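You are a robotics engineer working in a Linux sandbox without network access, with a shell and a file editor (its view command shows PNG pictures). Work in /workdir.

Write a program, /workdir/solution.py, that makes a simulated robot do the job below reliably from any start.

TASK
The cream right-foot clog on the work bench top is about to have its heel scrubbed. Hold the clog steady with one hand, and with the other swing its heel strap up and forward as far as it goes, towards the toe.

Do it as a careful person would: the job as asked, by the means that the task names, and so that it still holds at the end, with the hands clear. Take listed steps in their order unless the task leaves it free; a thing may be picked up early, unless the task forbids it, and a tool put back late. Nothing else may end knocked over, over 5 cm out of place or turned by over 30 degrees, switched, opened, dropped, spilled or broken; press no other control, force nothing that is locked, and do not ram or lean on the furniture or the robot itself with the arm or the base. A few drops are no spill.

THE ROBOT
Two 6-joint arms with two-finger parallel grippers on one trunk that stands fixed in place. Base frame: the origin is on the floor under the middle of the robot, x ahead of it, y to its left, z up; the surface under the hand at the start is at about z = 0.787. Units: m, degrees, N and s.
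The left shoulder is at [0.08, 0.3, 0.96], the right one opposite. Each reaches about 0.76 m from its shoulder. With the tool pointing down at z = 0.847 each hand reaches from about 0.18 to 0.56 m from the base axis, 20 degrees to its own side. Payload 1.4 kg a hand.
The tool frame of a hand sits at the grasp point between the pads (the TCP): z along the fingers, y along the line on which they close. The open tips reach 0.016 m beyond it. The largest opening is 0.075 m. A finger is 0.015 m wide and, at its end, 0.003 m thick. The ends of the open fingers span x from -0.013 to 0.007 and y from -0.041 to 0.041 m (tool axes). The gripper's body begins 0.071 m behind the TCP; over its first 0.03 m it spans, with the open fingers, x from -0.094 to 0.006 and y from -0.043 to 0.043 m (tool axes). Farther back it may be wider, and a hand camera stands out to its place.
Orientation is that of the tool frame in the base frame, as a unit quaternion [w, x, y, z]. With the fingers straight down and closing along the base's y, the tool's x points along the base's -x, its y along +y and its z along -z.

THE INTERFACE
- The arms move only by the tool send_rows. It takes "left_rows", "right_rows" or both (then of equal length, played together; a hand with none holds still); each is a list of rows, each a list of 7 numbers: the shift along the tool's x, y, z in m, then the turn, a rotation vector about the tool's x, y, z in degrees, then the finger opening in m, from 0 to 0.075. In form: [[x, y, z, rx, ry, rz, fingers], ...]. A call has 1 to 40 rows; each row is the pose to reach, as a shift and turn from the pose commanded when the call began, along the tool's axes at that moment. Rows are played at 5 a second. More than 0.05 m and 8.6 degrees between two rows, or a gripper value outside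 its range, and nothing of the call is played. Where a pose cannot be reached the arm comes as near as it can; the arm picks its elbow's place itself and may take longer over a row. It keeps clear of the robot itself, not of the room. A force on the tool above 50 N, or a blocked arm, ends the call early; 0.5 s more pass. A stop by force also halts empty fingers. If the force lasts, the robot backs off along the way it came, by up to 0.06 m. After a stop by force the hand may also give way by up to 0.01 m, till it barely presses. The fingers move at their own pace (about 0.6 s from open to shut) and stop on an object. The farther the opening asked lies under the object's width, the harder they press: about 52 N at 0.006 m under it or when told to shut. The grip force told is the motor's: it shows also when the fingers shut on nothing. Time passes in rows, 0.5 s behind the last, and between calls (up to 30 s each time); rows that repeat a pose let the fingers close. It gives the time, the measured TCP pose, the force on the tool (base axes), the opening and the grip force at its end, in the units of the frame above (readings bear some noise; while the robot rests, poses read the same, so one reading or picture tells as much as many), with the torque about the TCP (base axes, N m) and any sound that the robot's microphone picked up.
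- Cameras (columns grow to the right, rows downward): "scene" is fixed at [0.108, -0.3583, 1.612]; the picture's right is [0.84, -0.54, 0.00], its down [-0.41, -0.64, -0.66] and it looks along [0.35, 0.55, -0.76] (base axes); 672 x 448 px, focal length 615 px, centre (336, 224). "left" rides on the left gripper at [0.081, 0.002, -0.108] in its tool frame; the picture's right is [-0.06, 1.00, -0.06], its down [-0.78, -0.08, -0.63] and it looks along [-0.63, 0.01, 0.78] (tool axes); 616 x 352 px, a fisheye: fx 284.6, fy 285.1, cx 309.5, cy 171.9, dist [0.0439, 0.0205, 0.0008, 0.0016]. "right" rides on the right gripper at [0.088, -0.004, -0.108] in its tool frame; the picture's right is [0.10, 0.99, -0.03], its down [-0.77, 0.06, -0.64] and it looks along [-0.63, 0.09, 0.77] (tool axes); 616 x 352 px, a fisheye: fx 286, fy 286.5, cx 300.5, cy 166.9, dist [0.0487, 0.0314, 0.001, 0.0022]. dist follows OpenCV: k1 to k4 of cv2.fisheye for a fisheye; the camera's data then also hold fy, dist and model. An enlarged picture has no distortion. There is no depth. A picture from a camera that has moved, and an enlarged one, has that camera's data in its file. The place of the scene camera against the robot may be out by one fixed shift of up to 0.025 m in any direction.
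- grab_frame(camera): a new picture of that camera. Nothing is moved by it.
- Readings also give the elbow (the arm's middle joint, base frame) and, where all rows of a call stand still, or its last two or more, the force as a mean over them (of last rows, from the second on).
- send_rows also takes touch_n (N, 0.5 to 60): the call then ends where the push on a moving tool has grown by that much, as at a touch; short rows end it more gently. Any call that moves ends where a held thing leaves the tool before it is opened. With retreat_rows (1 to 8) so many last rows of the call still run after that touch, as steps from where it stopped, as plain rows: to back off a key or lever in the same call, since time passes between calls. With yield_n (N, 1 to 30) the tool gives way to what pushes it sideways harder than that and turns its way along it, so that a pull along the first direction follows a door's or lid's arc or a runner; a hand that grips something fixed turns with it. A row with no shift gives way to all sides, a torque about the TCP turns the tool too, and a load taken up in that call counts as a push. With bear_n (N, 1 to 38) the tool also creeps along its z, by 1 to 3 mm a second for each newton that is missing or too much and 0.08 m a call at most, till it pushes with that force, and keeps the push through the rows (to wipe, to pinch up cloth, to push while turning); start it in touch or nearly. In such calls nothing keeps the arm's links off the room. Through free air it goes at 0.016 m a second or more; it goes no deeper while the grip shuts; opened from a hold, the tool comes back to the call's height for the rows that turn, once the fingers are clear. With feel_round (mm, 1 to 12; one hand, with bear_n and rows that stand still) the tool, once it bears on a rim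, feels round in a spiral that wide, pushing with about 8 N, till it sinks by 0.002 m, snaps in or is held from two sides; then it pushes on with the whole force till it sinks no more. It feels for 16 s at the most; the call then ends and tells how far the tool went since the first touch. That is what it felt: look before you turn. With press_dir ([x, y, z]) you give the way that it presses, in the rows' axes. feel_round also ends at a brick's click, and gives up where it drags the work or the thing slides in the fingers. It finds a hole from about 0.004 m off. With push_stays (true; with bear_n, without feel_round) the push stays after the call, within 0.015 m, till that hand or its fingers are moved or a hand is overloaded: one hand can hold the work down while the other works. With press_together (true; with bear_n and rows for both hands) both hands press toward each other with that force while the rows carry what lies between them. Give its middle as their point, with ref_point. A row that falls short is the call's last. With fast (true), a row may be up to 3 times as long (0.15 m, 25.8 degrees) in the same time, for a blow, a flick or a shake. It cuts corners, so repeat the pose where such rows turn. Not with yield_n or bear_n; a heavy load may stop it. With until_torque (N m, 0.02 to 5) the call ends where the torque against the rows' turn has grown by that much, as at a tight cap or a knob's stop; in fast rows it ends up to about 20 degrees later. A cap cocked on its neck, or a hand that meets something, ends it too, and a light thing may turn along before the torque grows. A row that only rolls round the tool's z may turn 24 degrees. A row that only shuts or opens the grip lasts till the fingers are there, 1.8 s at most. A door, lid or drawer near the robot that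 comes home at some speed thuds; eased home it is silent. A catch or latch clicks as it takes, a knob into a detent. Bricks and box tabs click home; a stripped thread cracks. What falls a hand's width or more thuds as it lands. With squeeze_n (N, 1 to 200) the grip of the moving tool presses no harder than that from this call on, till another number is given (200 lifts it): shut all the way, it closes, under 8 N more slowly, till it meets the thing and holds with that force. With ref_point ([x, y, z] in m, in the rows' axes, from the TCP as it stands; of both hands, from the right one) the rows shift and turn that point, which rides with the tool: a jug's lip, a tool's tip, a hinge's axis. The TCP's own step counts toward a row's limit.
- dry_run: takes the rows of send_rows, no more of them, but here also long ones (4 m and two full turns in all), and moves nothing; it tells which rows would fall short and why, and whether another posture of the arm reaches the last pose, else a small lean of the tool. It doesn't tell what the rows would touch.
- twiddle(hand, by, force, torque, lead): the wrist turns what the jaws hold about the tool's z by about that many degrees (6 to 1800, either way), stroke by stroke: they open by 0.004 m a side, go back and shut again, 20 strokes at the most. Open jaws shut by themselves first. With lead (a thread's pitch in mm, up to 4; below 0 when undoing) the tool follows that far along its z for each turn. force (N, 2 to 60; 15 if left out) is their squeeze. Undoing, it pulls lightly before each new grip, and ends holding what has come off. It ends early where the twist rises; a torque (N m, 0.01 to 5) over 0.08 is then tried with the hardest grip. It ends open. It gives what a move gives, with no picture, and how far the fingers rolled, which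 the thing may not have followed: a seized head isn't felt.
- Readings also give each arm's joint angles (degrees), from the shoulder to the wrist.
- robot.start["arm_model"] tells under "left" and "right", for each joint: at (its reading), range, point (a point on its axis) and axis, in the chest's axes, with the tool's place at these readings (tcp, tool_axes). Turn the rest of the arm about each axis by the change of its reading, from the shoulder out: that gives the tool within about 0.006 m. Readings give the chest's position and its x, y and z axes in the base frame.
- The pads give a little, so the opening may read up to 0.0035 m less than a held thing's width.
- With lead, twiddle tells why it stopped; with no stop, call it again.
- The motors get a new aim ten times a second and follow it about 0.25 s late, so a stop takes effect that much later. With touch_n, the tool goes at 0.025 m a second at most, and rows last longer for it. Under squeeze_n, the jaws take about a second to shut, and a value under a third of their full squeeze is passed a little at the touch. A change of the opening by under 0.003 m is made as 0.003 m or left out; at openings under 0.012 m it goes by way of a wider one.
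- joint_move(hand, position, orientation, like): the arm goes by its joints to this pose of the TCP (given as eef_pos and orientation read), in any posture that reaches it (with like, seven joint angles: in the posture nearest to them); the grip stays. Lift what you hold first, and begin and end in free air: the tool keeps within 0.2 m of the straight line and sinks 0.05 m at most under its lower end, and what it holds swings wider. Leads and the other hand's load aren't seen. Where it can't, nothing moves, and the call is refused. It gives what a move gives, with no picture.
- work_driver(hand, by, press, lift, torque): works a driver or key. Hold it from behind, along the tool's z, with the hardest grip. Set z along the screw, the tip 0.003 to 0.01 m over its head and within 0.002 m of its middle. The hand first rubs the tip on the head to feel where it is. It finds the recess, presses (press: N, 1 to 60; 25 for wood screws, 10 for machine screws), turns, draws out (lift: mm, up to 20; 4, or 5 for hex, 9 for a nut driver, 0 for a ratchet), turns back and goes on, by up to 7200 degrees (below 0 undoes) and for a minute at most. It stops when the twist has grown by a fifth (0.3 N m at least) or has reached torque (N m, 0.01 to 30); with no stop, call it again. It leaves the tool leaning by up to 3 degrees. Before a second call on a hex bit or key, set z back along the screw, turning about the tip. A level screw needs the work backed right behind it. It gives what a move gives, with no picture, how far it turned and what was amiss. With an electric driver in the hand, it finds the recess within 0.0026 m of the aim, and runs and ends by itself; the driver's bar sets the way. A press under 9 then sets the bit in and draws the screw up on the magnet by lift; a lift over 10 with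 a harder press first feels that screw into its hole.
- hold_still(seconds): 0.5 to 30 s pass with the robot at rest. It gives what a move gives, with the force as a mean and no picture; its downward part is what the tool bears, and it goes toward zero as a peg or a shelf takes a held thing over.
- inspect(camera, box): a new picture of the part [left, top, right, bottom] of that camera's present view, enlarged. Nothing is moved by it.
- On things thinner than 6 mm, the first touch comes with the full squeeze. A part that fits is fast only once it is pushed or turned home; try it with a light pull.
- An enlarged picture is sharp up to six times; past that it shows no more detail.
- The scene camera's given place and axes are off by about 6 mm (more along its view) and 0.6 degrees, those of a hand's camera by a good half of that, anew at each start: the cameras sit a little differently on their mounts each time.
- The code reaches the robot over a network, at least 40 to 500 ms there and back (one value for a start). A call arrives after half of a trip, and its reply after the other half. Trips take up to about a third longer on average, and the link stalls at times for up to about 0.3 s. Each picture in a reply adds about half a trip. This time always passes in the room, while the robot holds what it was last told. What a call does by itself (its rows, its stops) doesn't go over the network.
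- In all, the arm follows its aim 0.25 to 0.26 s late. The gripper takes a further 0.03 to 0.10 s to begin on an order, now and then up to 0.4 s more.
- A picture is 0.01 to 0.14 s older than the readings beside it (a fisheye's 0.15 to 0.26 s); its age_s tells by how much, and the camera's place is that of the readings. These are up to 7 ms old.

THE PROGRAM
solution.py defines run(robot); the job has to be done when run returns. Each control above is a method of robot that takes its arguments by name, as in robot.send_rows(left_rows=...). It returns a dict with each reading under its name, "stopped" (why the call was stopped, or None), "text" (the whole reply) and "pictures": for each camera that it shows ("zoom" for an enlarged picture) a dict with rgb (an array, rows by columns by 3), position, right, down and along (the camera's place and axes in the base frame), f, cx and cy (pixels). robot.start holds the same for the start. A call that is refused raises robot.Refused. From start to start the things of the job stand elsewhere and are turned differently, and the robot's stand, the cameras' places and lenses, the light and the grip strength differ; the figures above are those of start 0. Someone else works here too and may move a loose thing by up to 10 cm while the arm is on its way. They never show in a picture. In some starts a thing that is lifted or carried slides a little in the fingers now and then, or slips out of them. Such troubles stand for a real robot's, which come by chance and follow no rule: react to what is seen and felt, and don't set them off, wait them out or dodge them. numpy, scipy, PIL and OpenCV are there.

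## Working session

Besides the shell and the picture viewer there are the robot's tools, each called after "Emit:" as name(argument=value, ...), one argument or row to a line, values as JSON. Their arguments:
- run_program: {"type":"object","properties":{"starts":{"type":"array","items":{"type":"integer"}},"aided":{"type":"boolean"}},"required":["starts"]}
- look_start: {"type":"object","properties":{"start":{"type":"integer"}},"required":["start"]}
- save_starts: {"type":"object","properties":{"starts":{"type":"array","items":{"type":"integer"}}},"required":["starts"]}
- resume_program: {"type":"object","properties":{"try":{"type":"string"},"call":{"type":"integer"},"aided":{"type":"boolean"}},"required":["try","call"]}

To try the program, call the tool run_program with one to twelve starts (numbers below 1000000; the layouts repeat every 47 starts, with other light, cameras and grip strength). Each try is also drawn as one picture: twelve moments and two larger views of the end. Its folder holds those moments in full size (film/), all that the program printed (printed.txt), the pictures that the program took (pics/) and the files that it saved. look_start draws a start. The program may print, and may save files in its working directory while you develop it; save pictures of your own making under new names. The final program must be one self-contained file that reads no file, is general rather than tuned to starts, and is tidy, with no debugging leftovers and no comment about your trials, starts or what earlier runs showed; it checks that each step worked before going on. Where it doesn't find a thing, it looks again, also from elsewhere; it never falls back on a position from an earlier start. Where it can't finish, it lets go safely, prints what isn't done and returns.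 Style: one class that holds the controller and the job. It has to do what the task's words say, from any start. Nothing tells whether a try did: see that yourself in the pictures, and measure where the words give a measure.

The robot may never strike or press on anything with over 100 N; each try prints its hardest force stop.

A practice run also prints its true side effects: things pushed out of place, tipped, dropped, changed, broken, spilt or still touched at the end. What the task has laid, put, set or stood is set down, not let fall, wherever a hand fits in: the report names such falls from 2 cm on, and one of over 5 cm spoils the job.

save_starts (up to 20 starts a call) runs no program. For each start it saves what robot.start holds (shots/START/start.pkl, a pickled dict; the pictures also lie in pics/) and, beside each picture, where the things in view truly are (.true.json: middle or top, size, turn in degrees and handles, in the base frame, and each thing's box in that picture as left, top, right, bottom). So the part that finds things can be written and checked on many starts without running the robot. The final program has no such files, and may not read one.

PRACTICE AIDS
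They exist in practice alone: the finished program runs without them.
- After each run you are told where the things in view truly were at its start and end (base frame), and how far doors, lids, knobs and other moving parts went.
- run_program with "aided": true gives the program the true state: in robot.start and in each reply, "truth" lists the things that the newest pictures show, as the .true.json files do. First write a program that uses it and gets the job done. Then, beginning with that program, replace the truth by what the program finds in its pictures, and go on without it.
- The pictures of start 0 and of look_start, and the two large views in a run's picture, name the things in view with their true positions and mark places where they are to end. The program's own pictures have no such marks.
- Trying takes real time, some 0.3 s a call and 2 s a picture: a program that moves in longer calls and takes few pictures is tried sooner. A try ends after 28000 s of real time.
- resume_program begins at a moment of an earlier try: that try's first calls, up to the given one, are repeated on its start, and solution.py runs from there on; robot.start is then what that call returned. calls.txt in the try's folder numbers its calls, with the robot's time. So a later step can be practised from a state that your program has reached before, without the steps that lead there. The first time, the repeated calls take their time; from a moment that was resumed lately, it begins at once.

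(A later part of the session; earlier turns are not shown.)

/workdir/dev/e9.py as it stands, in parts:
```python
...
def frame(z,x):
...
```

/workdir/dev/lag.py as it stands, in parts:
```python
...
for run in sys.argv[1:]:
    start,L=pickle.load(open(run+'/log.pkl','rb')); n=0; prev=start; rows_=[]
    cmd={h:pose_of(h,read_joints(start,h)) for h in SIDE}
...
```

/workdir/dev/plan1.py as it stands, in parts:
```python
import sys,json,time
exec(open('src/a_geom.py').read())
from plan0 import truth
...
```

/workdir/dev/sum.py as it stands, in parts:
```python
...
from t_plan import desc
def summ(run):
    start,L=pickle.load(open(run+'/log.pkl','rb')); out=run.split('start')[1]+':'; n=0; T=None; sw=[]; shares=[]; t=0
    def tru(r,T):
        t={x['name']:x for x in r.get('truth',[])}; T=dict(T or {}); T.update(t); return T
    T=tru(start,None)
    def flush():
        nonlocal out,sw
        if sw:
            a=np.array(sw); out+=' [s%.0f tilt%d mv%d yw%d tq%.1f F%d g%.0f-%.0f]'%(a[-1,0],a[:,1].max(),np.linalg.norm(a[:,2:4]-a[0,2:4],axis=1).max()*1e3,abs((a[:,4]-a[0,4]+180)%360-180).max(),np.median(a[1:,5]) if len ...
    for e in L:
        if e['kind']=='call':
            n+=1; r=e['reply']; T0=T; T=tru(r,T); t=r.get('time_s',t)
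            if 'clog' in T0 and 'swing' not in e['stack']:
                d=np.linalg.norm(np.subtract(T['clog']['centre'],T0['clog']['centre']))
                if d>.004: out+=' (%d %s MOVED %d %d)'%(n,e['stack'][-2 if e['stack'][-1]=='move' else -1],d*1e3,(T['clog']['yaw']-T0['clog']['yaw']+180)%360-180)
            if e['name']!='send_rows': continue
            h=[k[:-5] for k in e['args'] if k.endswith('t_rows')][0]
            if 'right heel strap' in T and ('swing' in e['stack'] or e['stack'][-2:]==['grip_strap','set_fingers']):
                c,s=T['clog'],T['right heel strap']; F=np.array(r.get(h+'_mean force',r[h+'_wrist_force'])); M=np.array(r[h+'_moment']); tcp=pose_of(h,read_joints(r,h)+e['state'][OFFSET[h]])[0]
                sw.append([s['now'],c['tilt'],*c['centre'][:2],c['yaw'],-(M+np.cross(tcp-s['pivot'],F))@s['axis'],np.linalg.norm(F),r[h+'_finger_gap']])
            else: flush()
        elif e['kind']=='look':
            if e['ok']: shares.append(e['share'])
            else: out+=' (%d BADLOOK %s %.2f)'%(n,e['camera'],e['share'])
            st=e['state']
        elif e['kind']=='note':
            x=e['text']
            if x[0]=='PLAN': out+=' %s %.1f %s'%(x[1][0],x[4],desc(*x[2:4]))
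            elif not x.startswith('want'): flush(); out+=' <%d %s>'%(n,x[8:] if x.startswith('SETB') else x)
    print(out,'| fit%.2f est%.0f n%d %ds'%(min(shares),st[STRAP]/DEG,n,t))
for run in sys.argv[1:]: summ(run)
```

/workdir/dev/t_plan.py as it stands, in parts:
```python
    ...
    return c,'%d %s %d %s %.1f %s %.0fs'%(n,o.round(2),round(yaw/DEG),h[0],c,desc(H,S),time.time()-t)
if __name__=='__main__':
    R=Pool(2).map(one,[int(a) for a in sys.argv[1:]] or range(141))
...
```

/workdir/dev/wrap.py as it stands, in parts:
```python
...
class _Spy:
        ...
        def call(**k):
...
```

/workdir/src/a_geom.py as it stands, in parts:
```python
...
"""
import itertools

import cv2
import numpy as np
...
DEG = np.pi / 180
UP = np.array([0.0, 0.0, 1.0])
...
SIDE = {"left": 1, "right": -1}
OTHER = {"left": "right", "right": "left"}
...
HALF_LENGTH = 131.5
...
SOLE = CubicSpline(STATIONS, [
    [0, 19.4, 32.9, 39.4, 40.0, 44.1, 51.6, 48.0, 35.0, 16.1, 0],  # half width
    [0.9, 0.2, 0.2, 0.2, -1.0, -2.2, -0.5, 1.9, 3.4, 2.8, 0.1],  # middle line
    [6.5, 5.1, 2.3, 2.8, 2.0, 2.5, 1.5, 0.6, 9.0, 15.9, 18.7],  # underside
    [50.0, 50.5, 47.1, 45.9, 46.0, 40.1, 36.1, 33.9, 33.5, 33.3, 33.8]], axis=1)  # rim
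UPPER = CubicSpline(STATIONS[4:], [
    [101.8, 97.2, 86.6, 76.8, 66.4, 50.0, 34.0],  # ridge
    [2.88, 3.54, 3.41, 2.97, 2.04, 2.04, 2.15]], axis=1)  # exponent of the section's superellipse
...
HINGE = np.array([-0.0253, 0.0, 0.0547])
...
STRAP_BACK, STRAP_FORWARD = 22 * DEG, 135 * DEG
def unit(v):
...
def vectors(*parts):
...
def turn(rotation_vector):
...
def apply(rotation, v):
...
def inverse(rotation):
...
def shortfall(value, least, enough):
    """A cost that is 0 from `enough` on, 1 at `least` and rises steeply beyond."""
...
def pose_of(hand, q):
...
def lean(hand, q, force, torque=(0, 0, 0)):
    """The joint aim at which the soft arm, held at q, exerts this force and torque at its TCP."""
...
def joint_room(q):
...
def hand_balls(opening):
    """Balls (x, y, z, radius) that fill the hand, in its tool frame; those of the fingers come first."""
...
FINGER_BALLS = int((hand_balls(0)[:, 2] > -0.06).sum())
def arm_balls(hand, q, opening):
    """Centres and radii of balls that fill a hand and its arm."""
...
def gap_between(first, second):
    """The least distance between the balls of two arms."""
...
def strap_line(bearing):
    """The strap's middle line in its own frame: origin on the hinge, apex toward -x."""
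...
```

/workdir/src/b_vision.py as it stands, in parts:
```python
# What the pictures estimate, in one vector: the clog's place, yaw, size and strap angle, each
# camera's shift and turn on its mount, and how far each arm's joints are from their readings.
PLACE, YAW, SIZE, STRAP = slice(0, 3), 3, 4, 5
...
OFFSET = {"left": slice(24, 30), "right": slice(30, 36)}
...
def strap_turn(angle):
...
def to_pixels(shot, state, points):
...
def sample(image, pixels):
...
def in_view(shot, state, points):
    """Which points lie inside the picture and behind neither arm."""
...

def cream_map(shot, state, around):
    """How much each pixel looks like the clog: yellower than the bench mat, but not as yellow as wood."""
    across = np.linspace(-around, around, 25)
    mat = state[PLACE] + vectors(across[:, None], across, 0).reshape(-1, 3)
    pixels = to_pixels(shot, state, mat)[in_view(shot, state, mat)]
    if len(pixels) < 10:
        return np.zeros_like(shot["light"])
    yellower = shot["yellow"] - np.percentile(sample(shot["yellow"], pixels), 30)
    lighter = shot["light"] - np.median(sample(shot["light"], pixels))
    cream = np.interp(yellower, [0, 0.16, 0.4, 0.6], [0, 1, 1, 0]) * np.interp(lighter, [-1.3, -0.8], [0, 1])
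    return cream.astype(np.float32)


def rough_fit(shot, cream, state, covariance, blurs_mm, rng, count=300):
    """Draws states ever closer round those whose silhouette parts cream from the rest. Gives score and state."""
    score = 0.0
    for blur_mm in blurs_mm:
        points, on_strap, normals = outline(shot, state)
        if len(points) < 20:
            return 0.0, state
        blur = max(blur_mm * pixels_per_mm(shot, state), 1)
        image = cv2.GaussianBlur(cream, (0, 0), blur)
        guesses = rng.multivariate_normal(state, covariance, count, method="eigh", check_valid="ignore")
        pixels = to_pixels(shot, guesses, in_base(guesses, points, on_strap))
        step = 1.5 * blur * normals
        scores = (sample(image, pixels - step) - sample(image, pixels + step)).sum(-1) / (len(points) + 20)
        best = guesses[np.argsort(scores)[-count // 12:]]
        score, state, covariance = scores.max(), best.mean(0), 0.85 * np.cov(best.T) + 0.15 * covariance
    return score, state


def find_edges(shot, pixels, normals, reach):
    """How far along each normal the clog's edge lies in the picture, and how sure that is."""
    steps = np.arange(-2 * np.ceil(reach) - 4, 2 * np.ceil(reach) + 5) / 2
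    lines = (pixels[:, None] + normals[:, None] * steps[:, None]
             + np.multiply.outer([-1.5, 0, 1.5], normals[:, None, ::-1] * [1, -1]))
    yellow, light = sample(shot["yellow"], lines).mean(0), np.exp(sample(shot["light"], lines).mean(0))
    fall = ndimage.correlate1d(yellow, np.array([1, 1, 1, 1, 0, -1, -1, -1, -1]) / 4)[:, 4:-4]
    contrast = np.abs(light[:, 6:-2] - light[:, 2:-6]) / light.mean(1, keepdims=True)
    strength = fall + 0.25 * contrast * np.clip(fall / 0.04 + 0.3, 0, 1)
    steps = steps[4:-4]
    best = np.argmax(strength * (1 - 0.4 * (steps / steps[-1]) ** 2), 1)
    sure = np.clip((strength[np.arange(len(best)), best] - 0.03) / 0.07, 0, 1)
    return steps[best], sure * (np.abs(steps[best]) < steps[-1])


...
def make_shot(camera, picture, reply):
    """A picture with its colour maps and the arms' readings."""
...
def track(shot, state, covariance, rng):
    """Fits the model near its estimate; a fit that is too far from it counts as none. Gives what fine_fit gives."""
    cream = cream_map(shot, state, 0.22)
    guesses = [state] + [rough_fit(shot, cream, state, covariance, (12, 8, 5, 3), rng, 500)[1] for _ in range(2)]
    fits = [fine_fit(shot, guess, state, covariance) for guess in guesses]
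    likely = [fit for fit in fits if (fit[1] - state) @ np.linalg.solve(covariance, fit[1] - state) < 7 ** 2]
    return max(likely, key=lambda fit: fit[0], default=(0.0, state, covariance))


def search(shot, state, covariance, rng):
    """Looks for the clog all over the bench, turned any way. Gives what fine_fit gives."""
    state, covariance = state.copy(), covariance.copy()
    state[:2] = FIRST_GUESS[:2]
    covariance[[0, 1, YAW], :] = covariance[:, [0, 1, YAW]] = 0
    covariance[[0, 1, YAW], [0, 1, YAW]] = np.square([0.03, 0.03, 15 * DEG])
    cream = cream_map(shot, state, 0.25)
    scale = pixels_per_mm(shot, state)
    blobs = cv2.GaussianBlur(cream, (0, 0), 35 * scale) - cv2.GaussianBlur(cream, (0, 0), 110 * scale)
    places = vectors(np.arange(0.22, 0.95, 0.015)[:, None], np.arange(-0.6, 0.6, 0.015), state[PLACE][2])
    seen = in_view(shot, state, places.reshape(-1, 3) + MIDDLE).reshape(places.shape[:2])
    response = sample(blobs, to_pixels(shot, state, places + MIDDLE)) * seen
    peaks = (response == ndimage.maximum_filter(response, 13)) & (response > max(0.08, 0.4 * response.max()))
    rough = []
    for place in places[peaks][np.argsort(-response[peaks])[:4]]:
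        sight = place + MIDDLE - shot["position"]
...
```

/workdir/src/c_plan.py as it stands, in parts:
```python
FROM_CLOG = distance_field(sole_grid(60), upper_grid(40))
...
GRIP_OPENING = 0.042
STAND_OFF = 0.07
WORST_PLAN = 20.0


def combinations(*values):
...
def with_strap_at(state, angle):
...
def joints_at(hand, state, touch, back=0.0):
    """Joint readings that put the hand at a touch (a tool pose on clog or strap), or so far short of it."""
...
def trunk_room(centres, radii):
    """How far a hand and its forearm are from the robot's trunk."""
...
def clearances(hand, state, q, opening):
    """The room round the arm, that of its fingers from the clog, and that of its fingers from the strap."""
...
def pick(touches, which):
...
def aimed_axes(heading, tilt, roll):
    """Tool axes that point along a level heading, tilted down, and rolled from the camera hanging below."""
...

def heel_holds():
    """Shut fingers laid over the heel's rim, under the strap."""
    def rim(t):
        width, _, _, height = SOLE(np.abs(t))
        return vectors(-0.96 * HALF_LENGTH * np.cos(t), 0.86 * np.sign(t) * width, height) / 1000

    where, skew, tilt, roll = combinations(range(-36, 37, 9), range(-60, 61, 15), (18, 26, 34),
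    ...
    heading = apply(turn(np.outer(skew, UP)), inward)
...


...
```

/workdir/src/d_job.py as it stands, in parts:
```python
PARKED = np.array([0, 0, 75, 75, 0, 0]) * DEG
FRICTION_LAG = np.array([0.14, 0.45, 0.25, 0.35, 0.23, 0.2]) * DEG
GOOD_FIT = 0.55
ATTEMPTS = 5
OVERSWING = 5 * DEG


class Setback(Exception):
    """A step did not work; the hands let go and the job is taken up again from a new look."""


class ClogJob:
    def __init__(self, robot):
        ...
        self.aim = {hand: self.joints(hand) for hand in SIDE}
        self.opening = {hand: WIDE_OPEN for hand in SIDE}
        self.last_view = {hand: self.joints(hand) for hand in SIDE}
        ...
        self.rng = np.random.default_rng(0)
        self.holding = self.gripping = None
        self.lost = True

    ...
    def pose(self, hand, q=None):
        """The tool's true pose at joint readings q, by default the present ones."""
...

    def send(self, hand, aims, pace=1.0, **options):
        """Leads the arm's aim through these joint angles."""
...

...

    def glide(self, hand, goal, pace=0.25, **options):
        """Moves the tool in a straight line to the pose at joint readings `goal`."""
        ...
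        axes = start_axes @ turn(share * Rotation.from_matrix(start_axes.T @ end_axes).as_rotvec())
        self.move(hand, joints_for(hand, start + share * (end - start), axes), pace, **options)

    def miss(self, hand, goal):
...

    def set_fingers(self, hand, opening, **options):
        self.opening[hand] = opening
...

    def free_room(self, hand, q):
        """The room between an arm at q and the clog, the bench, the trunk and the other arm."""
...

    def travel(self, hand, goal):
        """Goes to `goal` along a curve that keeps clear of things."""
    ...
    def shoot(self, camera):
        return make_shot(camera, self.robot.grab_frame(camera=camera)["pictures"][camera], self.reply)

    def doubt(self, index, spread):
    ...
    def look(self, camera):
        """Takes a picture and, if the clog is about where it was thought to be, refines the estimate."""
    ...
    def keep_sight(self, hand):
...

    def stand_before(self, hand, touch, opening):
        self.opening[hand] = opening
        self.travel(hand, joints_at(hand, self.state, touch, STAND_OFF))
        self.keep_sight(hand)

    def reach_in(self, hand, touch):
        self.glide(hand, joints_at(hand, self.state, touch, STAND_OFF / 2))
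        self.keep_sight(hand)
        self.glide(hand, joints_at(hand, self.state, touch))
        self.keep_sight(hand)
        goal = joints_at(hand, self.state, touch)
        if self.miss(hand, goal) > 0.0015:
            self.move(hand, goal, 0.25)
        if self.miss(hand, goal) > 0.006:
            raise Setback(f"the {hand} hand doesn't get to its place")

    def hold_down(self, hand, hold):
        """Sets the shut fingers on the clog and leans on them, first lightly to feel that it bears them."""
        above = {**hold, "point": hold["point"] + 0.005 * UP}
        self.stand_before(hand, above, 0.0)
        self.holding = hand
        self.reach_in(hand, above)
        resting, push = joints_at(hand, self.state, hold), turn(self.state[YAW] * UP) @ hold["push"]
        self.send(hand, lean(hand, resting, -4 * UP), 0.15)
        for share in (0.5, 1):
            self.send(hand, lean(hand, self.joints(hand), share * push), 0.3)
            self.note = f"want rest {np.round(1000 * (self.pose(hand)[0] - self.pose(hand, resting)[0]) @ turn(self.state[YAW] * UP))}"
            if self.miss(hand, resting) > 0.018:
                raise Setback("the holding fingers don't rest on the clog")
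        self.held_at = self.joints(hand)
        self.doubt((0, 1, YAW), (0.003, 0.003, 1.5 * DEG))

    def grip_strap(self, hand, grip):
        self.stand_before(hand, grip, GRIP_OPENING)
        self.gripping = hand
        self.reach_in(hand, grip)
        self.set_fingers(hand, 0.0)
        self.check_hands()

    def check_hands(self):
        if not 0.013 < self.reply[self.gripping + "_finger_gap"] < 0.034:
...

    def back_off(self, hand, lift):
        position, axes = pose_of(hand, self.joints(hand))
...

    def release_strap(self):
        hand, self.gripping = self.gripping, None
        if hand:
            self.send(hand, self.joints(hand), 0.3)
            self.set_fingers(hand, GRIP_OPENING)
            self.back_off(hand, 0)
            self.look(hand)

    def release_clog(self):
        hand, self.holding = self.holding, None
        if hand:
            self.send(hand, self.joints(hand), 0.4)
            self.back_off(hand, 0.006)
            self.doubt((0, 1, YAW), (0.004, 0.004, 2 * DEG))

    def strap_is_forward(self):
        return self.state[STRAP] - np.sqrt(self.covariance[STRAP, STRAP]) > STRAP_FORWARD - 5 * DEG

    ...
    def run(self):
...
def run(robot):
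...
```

```bash
cd /workdir && cp -r src src_v1 && python3 - <<'E'
s=open('src/c_plan.py').read()
a=s.index('def heel_holds():'); 
head=s[:a].replace("WORST_PLAN = 20.0\n","""WORST_PLAN = 25.0
STIFF_HINGE = 1.5  # N m that plans allow for
FARTHEST_LEAN = 0.2  # an aim that lies much farther from the tool counts as a blocked arm
SOLE_FRONT = 0.072  # where the sole leaves the bench; the strap's hinge tips the clog over this line
""")
new='''def resting(point, axes, push, cost, **forces):
    """Holds, lowered till the fingers touch the clog.

    They push along `push`, with `light` N by themselves and `firm` N while the strap is swung. The other
    hand then presses the strap toward its hinge with `press` N and pulls it round with `pull` N per N m.
    """
    fingers = hand_balls(0)[:FINGER_BALLS]
    for _ in range(4):
        point -= np.outer((FROM_CLOG(point[:, None] + fingers[:, :3] @ inverse(axes)) - fingers[:, 3]).min(-1), UP)
    same = {key: np.full(len(cost), value) for key, value in {**forces, "on_strap": False}.items()}
    return {"point": point, "axes": axes, "push": np.broadcast_to(push, point.shape), "cost": cost, **same}


def heel_holds():
    """Shut fingers laid over the heel's rim, under the strap."""
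    def rim(t):
        width, _, _, height = SOLE(np.abs(t))
        return vectors(-0.96 * HALF_LENGTH * np.cos(t), 0.86 * np.sign(t) * width, height) / 1000

    where, skew, tilt, roll = combinations(range(-36, 37, 9), range(-60, 61, 15), (18, 26, 34),
                                           (-110, -90, -70, -50, 50, 70, 90, 110)) * DEG
    inward = unit(np.cross(rim(where + 0.02) - rim(where - 0.02), UP))
    heading = apply(turn(np.outer(skew, UP)), inward)
    axes = aimed_axes(heading, tilt, roll)
    point = rim(where) + 0.014 * heading / np.cos(0.7 * skew)[:, None] + 0.008 * UP - 0.016 * axes[..., 2]
    cost = where ** 2 + (skew / 1.6) ** 2 + ((tilt - 0.42) / 0.45) ** 2 + ((np.abs(roll) - np.pi / 2) / 0.9) ** 2
    return resting(point, axes, unit(0.15 * inward - UP), cost, light=5.5, firm=16.0, press=0.0, pull=4.5)


def upper_holds():
    """Shut fingertips set on the ridge of the upper."""
    x, heading, tilt, roll = combinations((4, 20, 36, 44, 52, 62), np.arange(0, 360, 20) * DEG,
                                          np.arange(20, 81, 15) * DEG, np.arange(-135, 136, 45) * DEG)
    axes = aimed_axes(vectors(np.cos(heading), np.sin(heading), 0), tilt, roll)
    point = vectors(x, 0, UPPER(np.arccos(-x / HALF_LENGTH))[0] + 10) / 1000 - 0.016 * axes[..., 2]
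    push = unit(np.array([-0.2, 0, -1]))
    return resting(point, axes, push, 0.3 + (1 - axes[..., 2] @ push) ** 2, light=10.0, firm=26.0, press=10.0, pull=2.0)


def all_grips():
    """Ways to pinch the strap from edge to edge, and how awkward each is."""
    bearing, skew, twist, flip = combinations(np.arange(-36, 37, 6) * DEG, np.arange(-60, 61, 10) * DEG,
                                              np.arange(-30, 31, 10) * DEG, (-1, 1))
    along = unit(strap_line(bearing + 0.01) - strap_line(bearing - 0.01))
    z, y = apply(turn(np.outer(skew, UP)), np.cross(along, UP)), np.outer(flip, UP)
    axes = turn(twist[:, None] * along) @ np.stack([np.cross(y, z), y, z], -1)
    return {"point": strap_line(bearing) + apply(axes, [0.003, 0, 0.002]), "axes": axes, "along": along, "twist": twist,
            "cost": (twist / 0.55) ** 2 + (skew / 1.2) ** 2, "on_strap": np.ones(len(twist), bool)}


HOLDS, GRIPS = (heel_holds(), upper_holds()), all_grips()


def swing_loads(state, hold, grip, torque):
    """What turns the hinge with that torque: the pinch's force and moment, and the holding hand's counterforce."""
    heading = turn(state[YAW] * UP)
    strap, (forward, axis, _) = heading @ strap_turn(state[STRAP]), heading.T
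    pull = hold["pull"] * torque * strap[:, 2]
    press = hold["press"] * heading @ strap_turn(min(state[STRAP], np.pi / 2))[:, 0]
    arm = state[SIZE] * grip["point"] @ strap.T
    moment = np.multiply.outer(torque - np.cross(arm, press) @ axis, axis) - np.cross(arm, pull)
    return pull + press, moment, -((pull + press) @ forward) * forward


def reach_cost(hand, state, touches, opening, force, moment):
    """Which touches the hand reaches, its joints there, the cost of that, and the fingers' clearances."""
    q = joints_at(hand, state, touches)
    which = np.flatnonzero(joint_room(q) > 2 * DEG)
    q, force, moment = (np.broadcast_to(v, (len(q), np.shape(v)[-1]))[which] for v in (q, force, moment))
    room, from_clog, from_strap = clearances(hand, state, q, opening)
    aim = lean(hand, q, force, moment)
    cost = (touches["cost"][which] + shortfall(room, 0.008, 0.022) + shortfall(joint_room(q), 4 * DEG, 20 * DEG)
            + shortfall(joint_room(aim), 2 * DEG, 10 * DEG) + shortfall(trunk_room(*arm_balls(hand, aim, 0)), 0, 0.02))
    return which, q, cost, from_clog, from_strap


def entry_cost(hand, state, touches, opening):
    """The cost of the straight way in to touches, or out of them."""
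    cost = 0
    for back in (STAND_OFF / 2, STAND_OFF):
        q = joints_at(hand, state, touches, back)
        cost = np.maximum(cost, shortfall(joint_room(q), 2 * DEG, 8 * DEG)
                          + shortfall(np.min(clearances(hand, state, q, opening), 0), 0.002, 0.01))
    return cost


def rated_holds(hand, state, holds, angles):
    """The holds in reach, with their joints and the cost of keeping them while the strap passes these angles."""
    holds = pick(holds, joint_room(joints_at(hand, state, holds)) > 2 * DEG)
    heading, q = turn(state[YAW] * UP), joints_at(hand, state, holds)
    give = np.linalg.norm(pose_of(hand, lean(hand, q, holds["push"] @ heading.T))[0] - pose_of(hand, q)[0], axis=-1)
    holds["firm"] = np.minimum(holds["firm"], 0.9 * FARTHEST_LEAN / give)
    if not len(q):
        return holds
    tip = holds["point"] + 0.016 * holds["axes"][..., 2]
    worst = 0
    for angle in angles:
        now = with_strap_at(state, angle)
        force, _, counter = swing_loads(now, pick(holds, 0), pick(GRIPS, 0), STIFF_HINGE)
        push = holds["firm"][:, None] * holds["push"] @ heading.T + counter
        tipping = STIFF_HINGE + state[SIZE] * (np.cross(HINGE - [SOLE_FRONT, 0, 0], force @ heading)
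                                               + np.cross(tip - [SOLE_FRONT, 0, 0], push @ heading))[:, 1]
        _, _, cost, _, from_strap = reach_cost(hand, now, holds, 0, push, np.zeros(3))
        worst = np.maximum(worst, cost + shortfall(from_strap, 0.002, 0.011) + shortfall(-tipping, -0.15, 0.5))
    worst += np.maximum(*(entry_cost(hand, with_strap_at(state, angle), holds, 0) for angle in angles[[0, -1]]))
    return {**holds, "joints": q, "cost": worst}


def grip_costs(hand, state, hold, angles):
    """For each grip at each strap angle: the joints, the cost of being there and that of getting in or out."""
    shape = len(GRIPS["cost"]), len(angles)
    joints, there, entry = np.zeros((*shape, 6)), np.full(shape, np.inf), np.full(shape, np.inf)
    for k, angle in enumerate(angles):
        now = with_strap_at(state, angle)
        force, moment, _ = swing_loads(now, hold, GRIPS, STIFF_HINGE)
        which, q, cost, from_clog, _ = reach_cost(hand, now, GRIPS, GRIP_OPENING, force, moment)
        wringing = (moment @ turn(state[YAW] * UP) @ strap_turn(angle) * GRIPS["along"]).sum(-1) + 0.9 * GRIPS["twist"]
        joints[which, k] = q
        there[which, k] = cost + shortfall(from_clog, 0.001, 0.008) + shortfall(-np.abs(wringing[which]), -1, -0.2)
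        entry[which, k] = entry_cost(hand, now, pick(GRIPS, which), GRIP_OPENING)
    return joints, there, entry


def cheapest_strokes(there, entry):
    """Splits the swing into strokes, each with a grip of its own. Gives the cost and (grip, last angle's index)s."""
    last = there.shape[1] - 1
    plans = {last: (0.0, [])}
    for i in reversed(range(last)):
        cost = np.maximum.accumulate(there[:, i:], 1) + np.maximum(entry[:, i:], entry[:, [i]]) + 0.5
        plans[i] = min((cost[:, j - i].min() + plans[j][0], [(cost[:, j - i].argmin(), j)] + plans[j][1])
                       for j in range(i + 1, last + 1))
    return plans[0]


def plan_swing(state, end, jitter, worst):
    """The cheapest way to swing the strap to `end` under one hold: cost, holder, hold and (grip, angle) strokes."""
    angles = np.linspace(state[STRAP], end, 2 + int(abs(end - state[STRAP]) / (15 * DEG)))
    choices = [(hand, rated_holds(hand, state, holds, angles)) for hand in SIDE for holds in HOLDS]
    best = worst, None, None, []
    for holder, holds in sorted(choices, key=lambda choice: choice[1]["cost"].min(initial=np.inf)):
        if holds["cost"].min(initial=np.inf) + 0.7 > best[0]:
            break
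        swinger, hold_cost = OTHER[holder], holds["cost"] + jitter(len(holds["cost"]))
        grip_joints, there, entry = grip_costs(swinger, state, pick(holds, 0), angles)
        there += jitter(len(there))[:, None]
        usable, least = there < there.min(0) + 3, cheapest_strokes(there, entry)[0]
        swinging_arm = arm_balls(swinger, grip_joints[usable] + state[OFFSET[swinger]], GRIP_OPENING)
        order = np.argsort(hold_cost)
        for h in np.r_[order[:40], order[40:400:4]]:
            if hold_cost[h] + least > best[0] - 0.15:
                break
            gaps = gap_between(swinging_arm, arm_balls(holder, holds["joints"][h] + state[OFFSET[holder]], 0))
            beside = np.full(there.shape, np.inf)
            beside[usable] = there[usable] + shortfall(gaps, 0.006, 0.018)
            cost, strokes = cheapest_strokes(beside, entry)
            if cost + hold_cost[h] < best[0]:
                best = cost + hold_cost[h], holder, pick(holds, h), [(pick(GRIPS, g), angles[k]) for g, k in strokes]
    return best


def plan(state, jitter):
    """The best swing for the whole way, or for its first part if a change of hold makes that easier."""
    choice = plan_swing(state, STRAP_FORWARD, jitter, WORST_PLAN)
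    for middle in (80 * DEG, 55 * DEG):
        if choice[0] > 3.5 and middle > state[STRAP] + 15 * DEG:
            first, *way = plan_swing(state, middle, jitter, choice[0] - 1)
            second = plan_swing(with_strap_at(state, middle), STRAP_FORWARD, jitter, choice[0] - first)[0]
            if first + second < choice[0] - 0.1:
                choice = first + second, *way
    return choice
'''
open('src/c_plan.py','w').write(head+new+'\n\n')
E
export OMP_NUM_THREADS=1 OPENBLAS_NUM_THREADS=1; time python3 dev/t_plan.py $(seq 0 46)
```

```text
0 [0.5  0.03 0.79] -4 l 1.8 H(-112,-3 a-15 t34) 64:(y-40 p83 w10) 135:(y-29 p74 w10) 3s
1 [ 0.76 -0.12  0.73] -71 l 3.1 H(-113,0 a35 t18) 64:(y-43 p82 w30) 135:(y-29 p64 w10) 1s
2 [0.5  0.02 0.82] 151 l 1.9 H(44,0 a160 t20) 135:(y27 p-79 w10) 2s
3 [ 0.46 -0.2   0.63] 100 l 2.9 H(44,0 a160 t20) 135:(y22 p-34 w0) 2s
4 [ 0.41 -0.18  0.7 ] -27 l 3.2 H(-108,9 a-72 t18) 64:(y-42 p82 w30) 135:(y-12 p24 w20) 4s
5 [0.44 0.06 0.73] -68 l 1.9 H(-111,4 a-20 t18) 64:(y-37 p49 w20) 135:(y-31 p44 w10) 2s
6 [0.61 0.16 0.76] -43 l 0.9 H(-112,0 a0 t26) 135:(y-35 p89 w0) 1s
7 [0.62 0.13 0.69] 22 r 1.7 H(-111,-4 a20 t26) 78:(y38 p-77 w10) 135:(y27 p-79 w10) 2s
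8 [0.66 0.15 0.65] 99 l 2.4 H(4,0 a-140 t50) 80:(y34 p-74 w0) 3s
9 [ 0.5  -0.01  0.77] 0 r 2.0 H(-110,-7 a5 t34) 64:(y36 p-77 w10) 135:(y27 p-79 w10) 2s
10 [ 0.44 -0.09  0.71] -166 r 2.9 H(44,0 a-160 t35) 107:(y-36 p79 w0) 135:(y-31 p44 w20) 3s
11 [0.54 0.05 0.67] -173 r 3.8 H(35,0 a180 t20) 36:(y-40 p93 w10) 93:(y-40 p83 w10) 135:(y-34 p70 w10) 6s
12 [0.46 0.11 0.76] 138 l 1.5 H(35,0 a180 t20) 135:(y29 p-59 w10) 4s
13 [0.61 0.15 0.73] 146 l 3.5 H(36,0 a160 t20) 64:(y37 p-87 w10) 135:(y27 p-79 w10) 1s
14 [ 0.36 -0.11  0.8 ] 137 l 2.7 H(36,0 a140 t20) 50:(y38 p-77 w10) 135:(y29 p-49 w10) 2s
15 [0.43 0.26 0.73] -15 l 2.6 H(-115,-2 a-50 t26) 64:(y-35 p90 w10) 135:(y-29 p64 w10) 1s
16 [ 0.59 -0.05  0.72] 139 l 2.0 H(44,0 a140 t20) 135:(y27 p-79 w10) 1s
17 [ 0.47 -0.1   0.63] -106 l 2.7 H(-112,3 a15 t18) 78:(y-43 p70 w30) 135:(y-22 p29 w10) 3s
18 [ 0.41 -0.14  0.72] -120 r 1.9 H(35,0 a180 t20) 135:(y-31 p44 w10) 3s
19 [ 0.67 -0.14  0.73] -113 r 2.1 H(35,0 a180 t20) 135:(y-36 p80 w10) 1s
20 [0.56 0.08 0.79] 66 r 0.9 H(-111,-4 a20 t18) 135:(y28 p-69 w0) 2s
21 [0.71 0.01 0.66] 30 r 2.2 H(-111,-4 a20 t18) 93:(y35 p-64 w0) 135:(y27 p-91 w20) 1s
22 [ 0.55 -0.11  0.69] 110 l 1.6 H(35,0 a180 t20) 135:(y29 p-49 w10) 1s
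23 [ 0.45 -0.11  0.82] 17 r 1.4 H(-109,-7 a40 t26) 135:(y29 p-59 w0) 1s
24 [ 0.42 -0.07  0.78] 33 r 2.0 H(-109,-7 a40 t18) 135:(y29 p-60 w20) 2s
25 [ 0.46 -0.02  0.67] -47 l 2.6 H(-109,7 a-40 t18) 93:(y-39 p28 w20) 135:(y-29 p64 w10) 3s
26 [ 0.49 -0.22  0.71] 9 r 1.5 H(-109,-7 a40 t18) 135:(y27 p-89 w10) 1s
27 [ 0.65 -0.06  0.79] -61 l 0.9 H(-111,4 a-20 t18) 135:(y-29 p74 w0) 1s
28 [ 0.58 -0.16  0.79] 34 r 0.9 H(-111,-4 a20 t18) 135:(y28 p-69 w0) 1s
29 [0.56 0.02 0.64] 90 r 2.2 H(-112,-3 a-15 t18) 64:(y37 p-87 w10) 135:(y20 p-55 w10) 3s
30 [0.57 0.12 0.8 ] -171 r 3.8 H(35,0 a180 t20) 64:(y-40 p94 w20) 107:(y-40 p83 w10) 135:(y-34 p69 w0) 3s
31 [0.49 0.04 0.72] 60 r 1.2 H(-109,-7 a40 t18) 135:(y21 p-44 w0) 3s
32 [ 0.51 -0.33  0.76] 24 r 2.4 H(-110,-7 a5 t18) 121:(y33 p-84 w0) 135:(y33 p-96 w20) 2s
33 [ 0.51 -0.14  0.7 ] 0 r 2.2 H(-112,-4 a55 t26) 78:(y35 p-64 w10) 135:(y27 p-79 w10) 4s
34 [ 0.41 -0.23  0.74] 110 l 2.4 H(44,0 a140 t20) 50:(y38 p-67 w0) 135:(y29 p-49 w10) 3s
35 [ 0.61 -0.03  0.72] -68 l 1.2 H(-110,7 a-5 t26) 135:(y-36 p79 w0) 2s
36 [0.6  0.15 0.71] 42 r 2.0 H(-107,-10 a25 t18) 50:(y35 p-54 w10) 135:(y20 p-55 w10) 4s
37 [ 0.48 -0.18  0.64] -81 l 2.0 H(-111,4 a-20 t18) 64:(y-37 p59 w10) 135:(y-22 p29 w10) 4s
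38 [ 0.55 -0.07  0.66] -150 r 2.5 H(44,0 a-140 t20) 107:(y-41 p73 w0) 135:(y-30 p54 w10) 2s
39 [ 0.55 -0.13  0.7 ] 166 l 4.4 H(4,0 a180 t50) 80:(y34 p-85 w20) 5s
40 [0.56 0.04 0.74] 164 l 3.4 H(36,0 a160 t20) 107:(y34 p-84 w10) 135:(y27 p-79 w10) 2s
41 [0.4  0.07 0.8 ] -57 l 1.7 H(-111,4 a-20 t26) 50:(y-42 p52 w20) 135:(y-31 p44 w10) 2s
42 [ 0.69 -0.01  0.72] 37 r 1.5 H(-112,0 a0 t26) 50:(y37 p-87 w10) 135:(y27 p-79 w10) 2s
43 [ 0.54 -0.16  0.72] 43 r 1.4 H(-111,-4 a20 t18) 135:(y27 p-79 w10) 2s
44 [ 0.39 -0.15  0.71] -75 l 3.2 H(-113,0 a-35 t18) 78:(y-39 p26 w30) 135:(y-22 p29 w10) 3s
45 [ 0.56 -0.15  0.68] -109 l 2.4 H(-113,7 a29 t18) 64:(y-40 p83 w20) 135:(y-29 p64 w10) 2s
46 [ 0.43 -0.06  0.8 ] -138 r 1.6 H(35,0 a180 t20) 135:(y-30 p54 w10) 4s
real	0m59.395s
user	1m34.651s
sys	0m1.222s
```

```bash
cd /workdir && python3 - <<'E'
s=open('src/d_job.py').read()
def rep(a,b,new):
    global s
    i=s.index(a); j=s.index(b,i); s=s[:i]+new+s[j:]
rep('PARKED =','class Setback','''PARKED = np.array([0, 0, 75, 75, 0, 0]) * DEG
USUAL_LAG = np.array([0.2, 0.6, 0.4, 0.3, 0.3, 0.25]) * DEG
GOOD_FIT = 0.5
ATTEMPTS = 8
SWING_STEP, OVERSWING = 8 * DEG, 8 * DEG


''')
s=s.replace('''        self.opening = {hand''','''        self.lag = {hand: np.outer([-1, 1], USUAL_LAG) for hand in SIDE}
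        self.opening = {hand''')
rep('    def send(self','    def glide(','''    def send(self, aims, pace=1.0):
        """Leads the aim of one arm, or of both together, through joint angles that are given by hand."""
        paths, count = {}, 1
        for hand, path in aims.items():
            corners = np.vstack([self.aim[hand], path])
            fine = np.concatenate([np.linspace(a, b, 30) for a, b in zip(corners, corners[1:])])
            position, axes = pose_of(hand, fine)
            turns = Rotation.from_matrix(inverse(axes[:-1]) @ axes[1:]).magnitude()
            shifts = np.linalg.norm(np.diff(position, axis=0), axis=1)
            length = np.r_[0, np.cumsum(np.maximum(shifts / 0.035, turns / (7 * DEG)))] / pace
            paths[hand], count = (length, fine), max(count, 1 + int(length[-1]))
        for shares in np.array_split(np.r_[1:count + 1, count] / count, 1 + count // 40):
            rows, steps = {}, {}
            for hand, (length, fine) in paths.items():
                steps[hand] = np.stack([np.interp(shares * length[-1], length, angles) for angles in fine.T], -1)
                (origin, frame), (position, axes) = pose_of(hand, self.aim[hand]), pose_of(hand, steps[hand])
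                rows[hand + "_rows"] = np.c_[(position - origin) @ frame,
                                             Rotation.from_matrix(frame.T @ axes).as_rotvec(degrees=True),
                                             np.full(len(shares), self.opening[hand])].tolist()
            self.reply = self.robot.send_rows(**rows)
            trouble = re.search(r"(stopped in|out of reach.*?) row (\\d+).*", self.reply["text"])
            last = min(int(trouble[2]), len(shares)) - 1 if trouble else -1
            for hand in aims:
                self.aim[hand] = self.joints(hand) if self.reply["stopped"] else steps[hand][last]
            if trouble or self.reply["stopped"]:
                raise Setback(self.reply["stopped"] or trouble[0])

    def lead(self, hand, change):
        """How far the aim has to be ahead of joints that move this way, against their friction."""
        back, forth = self.lag[hand]
        return (forth + back) / 2 + (forth - back) / 2 * np.tanh(change / (0.04 * DEG))

    def move(self, hand, path, pace=1.0):
        """Moves through free air, and learns from where the joints come to rest how they lag."""
        path = np.atleast_2d(path)
        changes = np.diff(path, axis=0, prepend=[self.joints(hand)])
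        self.send({hand: path + self.lead(hand, changes)}, pace)
        lag = np.clip(self.aim[hand] - self.joints(hand), -2.5 * DEG, 2.5 * DEG)
        self.lag[hand] += 0.8 * (np.outer([-1, 1], changes[-1]) > 0.06 * DEG) * (lag - self.lag[hand])

''')
s=s.replace("def glide(self, hand, goal, pace=0.25, **options):","def glide(self, hand, goal):").replace("axes), pace, **options)","axes), 0.25)")
rep('    def set_fingers','    def free_room','''    def set_fingers(self, hand, opening):
        self.opening[hand] = opening
        self.send({hand: self.aim[hand]})

''')
rep('    def stand_before','    def back_off','''    def stand_before(self, hand, touch, opening):
        self.opening[hand] = opening
        self.travel(hand, joints_at(hand, self.state, touch, STAND_OFF))

    def reach_in(self, hand, touch):
        """Goes straight in to a touch, steering by the hand's camera."""
        for back in (0.55 * STAND_OFF, 0.3 * STAND_OFF, 0):
            self.keep_sight(hand)
            self.glide(hand, joints_at(hand, self.state, touch, back))
        self.keep_sight(hand)
        goal = joints_at(hand, self.state, touch)
        for _ in range(3):
            if self.miss(hand, goal) > 0.002:
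                self.move(hand, goal, 0.25)
        self.note = f"want miss {1000 * self.miss(hand, goal):.0f}"
        if self.miss(hand, goal) > 0.006:
            raise Setback(f"the {hand} hand doesn't get to its place")

    def holding_aim(self, strength, counterforce=0):
        push = self.hold[strength] * turn(self.state[YAW] * UP) @ self.hold["push"]
        return lean(self.holding, self.held_at, push + counterforce) + self.lead(self.holding, 0)

    def hold_down(self, hand, hold):
        """Sets the shut fingers on the clog and leans on them lightly."""
        above = {**hold, "point": hold["point"] + 0.005 * UP}
        self.stand_before(hand, above, 0.0)
        self.keep_sight(OTHER[hand])
        self.holding, self.hold = hand, hold
        self.reach_in(hand, above)
        self.held_at = joints_at(hand, self.state, hold)
        self.send({hand: self.holding_aim("light")}, 0.2)
        self.note = f"want rest {np.round(1000 * (self.pose(hand)[0] - self.pose(hand, self.held_at)[0]) @ turn(self.state[YAW] * UP))}"
        self.check_hold()
        self.doubt((0, 1, YAW), (0.003, 0.003, 1.5 * DEG))

    def check_hold(self):
        """The arm's links bend by a tenth of its lean at most; any more and the fingers have moved."""
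        if self.miss(self.holding, self.held_at) > 0.012 + 0.1 * self.miss(self.holding, self.aim[self.holding]):
            raise Setback("the clog isn't held steady")

    def check_grip(self):
        if not 0.014 < self.reply[self.gripping + "_finger_gap"] < 0.034:
            raise Setback("the strap isn't between the fingers")

    def grip_strap(self, hand, grip):
        self.stand_before(hand, grip, GRIP_OPENING)
        self.gripping = hand
        self.reach_in(hand, grip)
        self.set_fingers(hand, 0.0)
        self.check_grip()
        self.check_hold()

    def swing(self, hand, grip, end):
        """Turns the gripped strap about its hinge step by step, leaning harder as long as it lags."""
        def bearing():
            x, _, z = (self.pose(hand)[0] - self.state[PLACE]) @ turn(self.state[YAW] * UP) - HINGE * self.state[SIZE]
            return np.arctan2(z, -x)

        def lean_to(angle, torque):
            there = with_strap_at(self.state, angle)
            q, before = (joints_at(hand, with_strap_at(there, a), grip) for a in (angle, angle - 0.01))
            force, moment, counterforce = swing_loads(there, self.hold, grip, torque)
            self.send({hand: lean(hand, q, force, moment) + self.lead(hand, q - before),
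                       self.holding: self.holding_aim("firm", counterforce)}, 0.4)
            self.note = f"want {angle / DEG:.0f} now {(bearing() - zero) / DEG:.0f} torque {torque:.1f} holder {1000 * self.miss(self.holding, self.held_at):.0f}"
            self.state[STRAP] = min(bearing() - zero, STRAP_FORWARD)
            self.check_grip()
            self.check_hold()

        start, zero = self.state[STRAP], bearing() - self.state[STRAP]
        self.doubt((0, 1, YAW, STRAP), (0.008, 0.008, 4 * DEG, 10 * DEG))
        lean_to(start, 0.5 * self.torque)
        for angle in np.linspace(start, end, 2 + int((end - start) / SWING_STEP))[1:]:
            lean_to(angle, self.torque)
            behind = angle - (bearing() - zero)
            self.torque = np.clip(self.torque + 5 * behind, 0.3, 2.5)
            if behind > 15 * DEG:
                raise Setback("the strap doesn't follow")
        if end >= STRAP_FORWARD:
            lean_to(end + OVERSWING, self.torque)

''')
rep('    def release_strap','    def strap_is_forward','''    def release_strap(self):
        hand, self.gripping = self.gripping, None
        if hand:
            self.send({hand: self.joints(hand) + self.lead(hand, 0), self.holding: self.holding_aim("light")}, 0.4)
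            self.set_fingers(hand, GRIP_OPENING)
            self.back_off(hand, 0)
            self.look(hand)

    def release_clog(self):
        hand, self.holding = self.holding, None
        if hand:
            self.send({hand: self.joints(hand) + self.lead(hand, 0)}, 0.4)
            self.back_off(hand, 0.006)
            self.doubt((0, 1, YAW), (0.004, 0.004, 2 * DEG))

''')
s=s.replace("        self.holding = self.gripping = None\n","        self.holding = self.gripping = self.hold = self.held_at = None\n        self.torque = 1.0\n")
open('src/d_job.py','w').write(s)
g=open('src/a_geom.py').read().replace("import itertools\n","import itertools\nimport re\n"); open('src/a_geom.py','w').write(g)
E
cat > dev/t_track.py <<'E'
# replay looks of logged runs with the present vision code
from lib import *
from multiprocessing import Pool
def one(run):
    start,L=pickle.load(open(run+'/log.pkl','rb')); reply=start; n=0; out=[]; T=Tok=None
    for e in L:
        if e['kind']=='call':
            n+=1; r=e['reply']; T={x['name']:x for x in r.get('truth',[])}.get('clog',T)
            if e['name']=='grab_frame': call=e; rr=reply
            elif e['name']!='dry_run': reply=r
        elif e['kind']=='look':
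            if not e['camera'].startswith('search'):
                c=e['camera']; shot=make_shot(c,call['reply']['pictures'][c],rr); cov=call['cov'].copy()
                i=np.r_[0,1,YAW]; cov[i,i]+=np.square([.0015,.0015,.7*DEG])
                if c in SIDE: i=np.r_[OFFSET[c]]; cov[i,i]+=(.3*DEG)**2
                share=track(shot,call['state'],cov,np.random.default_rng(0))[0]
                d=np.linalg.norm(np.subtract(T['centre'],Tok['centre']))
                out.append((run[5:].replace('start',''),n,'tilt' if T['tilt']>2 else 'moved' if d>.03 else 'ok',e['share'],share))
            if e['ok'] and (e['camera'].startswith('search') or np.linalg.norm(np.subtract(T['centre'],Tok['centre']))<.03): Tok=T
    return out
if __name__=='__main__':
    R=sum(Pool(2).map(one,sys.argv[1:]),[])
    ok=[r for r in R if r[2]=='ok']; print(len(ok),'old',np.percentile([r[3] for r in ok],[0,2,10,50]).round(2),'new',np.percentile([r[4] for r in ok],[0,2,10,50]).round(2))
    print([(r[0],r[1],round(float(r[4]),2)) for r in sorted(ok,key=lambda r:r[4])[:9]])
    print('moved',[(r[0],r[1],round(float(r[4]),2)) for r in R if r[2]=='moved'])
E
python3 - <<'E'
s=open('/workdir/src/b_vision.py').read()
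a=s.index('def cream_map'); b=s.index('def rough_fit')
s=s[:a]+'''def with_colours(shot, state):
    """The shot with maps of how much each pixel is like the clog: yellower than the bench mat, but less so than wood."""
    across = np.linspace(-0.24, 0.24, 25)
    mat = state[PLACE] + vectors(across[:, None], across, 0).reshape(-1, 3)
    pixels = np.vstack([to_pixels(shot, state, mat)[in_view(shot, state, mat)], [shot["cx"], shot["cy"]]])
    yellower = shot["yellow"] - np.percentile(sample(shot["yellow"], pixels), 30)
    lighter = shot["light"] - np.median(sample(shot["light"], pixels))
    tint = np.minimum(yellower, 0.7 - yellower)
    cream = np.interp(yellower, [0, 0.16, 0.4, 0.6], [0, 1, 1, 0]) * np.interp(lighter, [-1.3, -0.8], [0, 1])
    return {**shot, "tint": tint, "cream": cream.astype(np.float32)}


'''+s[b:]
s=s.replace("rough_fit(shot, cream, ","rough_fit(shot, ").replace('cv2.GaussianBlur(cream,','cv2.GaussianBlur(shot["cream"],')
s=s.replace("    cream = cream_map(shot, state, 0.22)\n","    shot = with_colours(shot, state)\n").replace("    cream = cream_map(shot, state, 0.25)\n","    shot = with_colours(shot, state)\n")
s=s.replace('yellow, light = sample(shot["yellow"], lines)','tint, light = sample(shot["tint"], lines)').replace("correlate1d(yellow,","correlate1d(tint,")
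open('/workdir/src/b_vision.py','w').write(s)
E
cd /workdir; export OMP_NUM_THREADS=1 OPENBLAS_NUM_THREADS=1; time python3 dev/t_track.py runs/018_*
```

```text
277 old [0.46 0.55 0.65 0.84] new [0.47 0.58 0.67 0.85]
[('018_7', 27, 0.47), ('018_7', 82, 0.55), ('018_7', 36, 0.56), ('018_1', 17, 0.57), ('018_7', 34, 0.57), ('018_4', 52, 0.58), ('018_4', 84, 0.58), ('018_4', 41, 0.59), ('018_5', 81, 0.59)]
moved [('018_0', 53, 0.11), ('018_10', 31, 0.2), ('018_3', 10, 0.2), ('018_5', 9, 0.58), ('018_5', 11, 0.6), ('018_5', 13, 0.5), ('018_6', 9, 0.11)]
real	0m48.278s
user	1m17.271s
sys	0m0.368s
```

```bash
cd /workdir && python3 - <<'E'
s=open('dev/sum.py').read()
s=s.replace("""out+=' <%d %s>'%(n,x[8:] if x.startswith('SETB') else x)""","""out+=' <%d %s>'%(n,(x[8:] if x.startswith('SETB') else x).replace('the ','')[:60 if x.startswith('SETB') else 900])
            elif ' torque ' in x: tq.append(float(x.split()[5]))""")
s=s.replace("shares=[]; t=0","shares=[]; t=0; tq=[]").replace("""print(out,'| fit%.2f est%.0f n%d %ds'%(min(shares),st[STRAP]/DEG,n,t))""","""print(out[:LIM],'| fit%.2f T%.1f est%.0f true%.0f n%d %ds'%(min(shares),np.median(tq or [0]),st[STRAP]/DEG,T['right heel strap']['now'],n,t))""")
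s=s.replace("def summ(run)","LIM=520\ndef summ(run)")
open('dev/sum.py','w').write(s)
E
cat src/*.py dev/wrap.py > solution.py; python3 -m pyflakes solution.py 2>/dev/null | head; python3 dev/looks.py 018_7:27,82,36 018_1:17 018_4:84 018_5:81
```

```text
(no output)
```

Emit:
run_program(
  starts=[0,2,4,5],
  aided=true,
)

```text
start 0: the program ran to its end; ended at 99 s after 71 calls; force stops 0; side effects: none; picture: runs/019_start0/film.png
truly, at the start (base frame, m): clog middle [0.5, 0.026, 0.836], turned -4.0 degrees; right heel strap middle [0.417, 0.029, 0.865], turned to 22.0 degrees (shut 8.0, open 135.0); shoe brush middle [0.815, -0.256, 0.799], turned 31.0 degrees
truly, at the end (base frame, m): clog middle [0.505, 0.025, 0.836], turned -4.0 degrees; right heel strap middle [0.524, 0.021, 0.886], turned to 135.0 degrees (shut 8.0, open 135.0)
truly, parts that move: right heel strap turns from 8 (shut) to 135 (open) degrees: 22 at the start, 22 to 135 on the way, 135 at the end
The heel strap is right forward.

start 2: the program ran to its end; ended at 111 s after 60 calls; force stops 0; side effects: none; picture: runs/019_start2/film.png
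truly, at the start (base frame, m): clog middle [0.5, 0.025, 0.873], turned 151.0 degrees; right heel strap middle [0.573, -0.014, 0.902], turned to 22.0 degrees (shut 8.0, open 135.0); brush drawer middle [0.572, 0.314, 0.698], slid to 0.0669 (shut 0.0, open 0.358); polish drawer middle [0.578, -0.272, 0.698], slid to 0.0 (shut 0.0, open 0.358)
truly, at the end (base frame, m): clog middle [0.502, 0.021, 0.873], turned 147.0 degrees; right heel strap middle [0.487, 0.033, 0.923], turned to 135.0 degrees (shut 8.0, open 135.0)
truly, parts that move: right heel strap turns from 8 (shut) to 135 (open) degrees: 22 at the start, 22 to 135 on the way, 135 at the end; brush drawer slides from 0 (shut) to 358 (open) mm: 66.9 at the start, 66.9 to 66.9 on the way, 66.9 at the end; polish drawer slides from 0 (shut) to 358 (open) mm: 0 at the start, 0 to 0 on the way, 0 at the end
The heel strap is right forward.

start 4: the program ran to its end; ended at 121 s after 69 calls; force stops 0; side effects: none; picture: runs/019_start4/film.png
truly, at the start (base frame, m): clog middle [0.407, -0.185, 0.753], turned -27.0 degrees; right heel strap middle [0.332, -0.15, 0.781], turned to 22.0 degrees (shut 8.0, open 135.0)
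truly, at the end (base frame, m): clog middle [0.408, -0.186, 0.753], turned -26.0 degrees; right heel strap middle [0.424, -0.196, 0.802], turned to 135.0 degrees (shut 8.0, open 135.0)
truly, parts that move: right heel strap turns from 8 (shut) to 135 (open) degrees: 22 at the start, 22 to 135 on the way, 135 at the end; polish drawer slides from 0 (shut) to 358 (open) mm: 0 at the start, 0 to 0 on the way, 0 at the end
Setback: out of reach, approached as far as the arm can: row 4 (row 4: joint 4 at its end (1 is at the shoulder); short by 0.01 m and 0.0 degrees)
The heel strap is right forward.

start 5: the program ran to its end; ended at 114 s after 72 calls; force stops 0; side effects: none; picture: runs/019_start5/film.png
truly, at the start (base frame, m): clog middle [0.44, 0.062, 0.775], turned -68.0 degrees; right heel strap middle [0.408, 0.138, 0.803], turned to 22.0 degrees (shut 8.0, open 135.0); brush drawer middle [0.499, 0.321, 0.615], slid to 0.0347 (shut 0.0, open 0.354)
truly, at the end (base frame, m): clog middle [0.445, 0.06, 0.775], turned -71.0 degrees; right heel strap middle [0.45, 0.041, 0.824], turned to 135.0 degrees (shut 8.0, open 135.0)
truly, parts that move: right heel strap turns from 8 (shut) to 135 (open) degrees: 22 at the start, 22 to 135 on the way, 135 at the end; brush drawer slides from 0 (shut) to 354 (open) mm: 34.7 at the start, 34.7 to 34.7 on the way, 34.7 at the end; polish drawer slides from 0 (shut) to 354 (open) mm: 0 at the start, 0 to 0 on the way, 0 at the end
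Setback: no clear way for the right arm
Setback: out of reach, approached as far as the arm can: row 3 (row 3: joint 4 at its end (1 is at the shoulder); short by 0.008 m and 1.0 degrees)
The heel strap is right forward.
```

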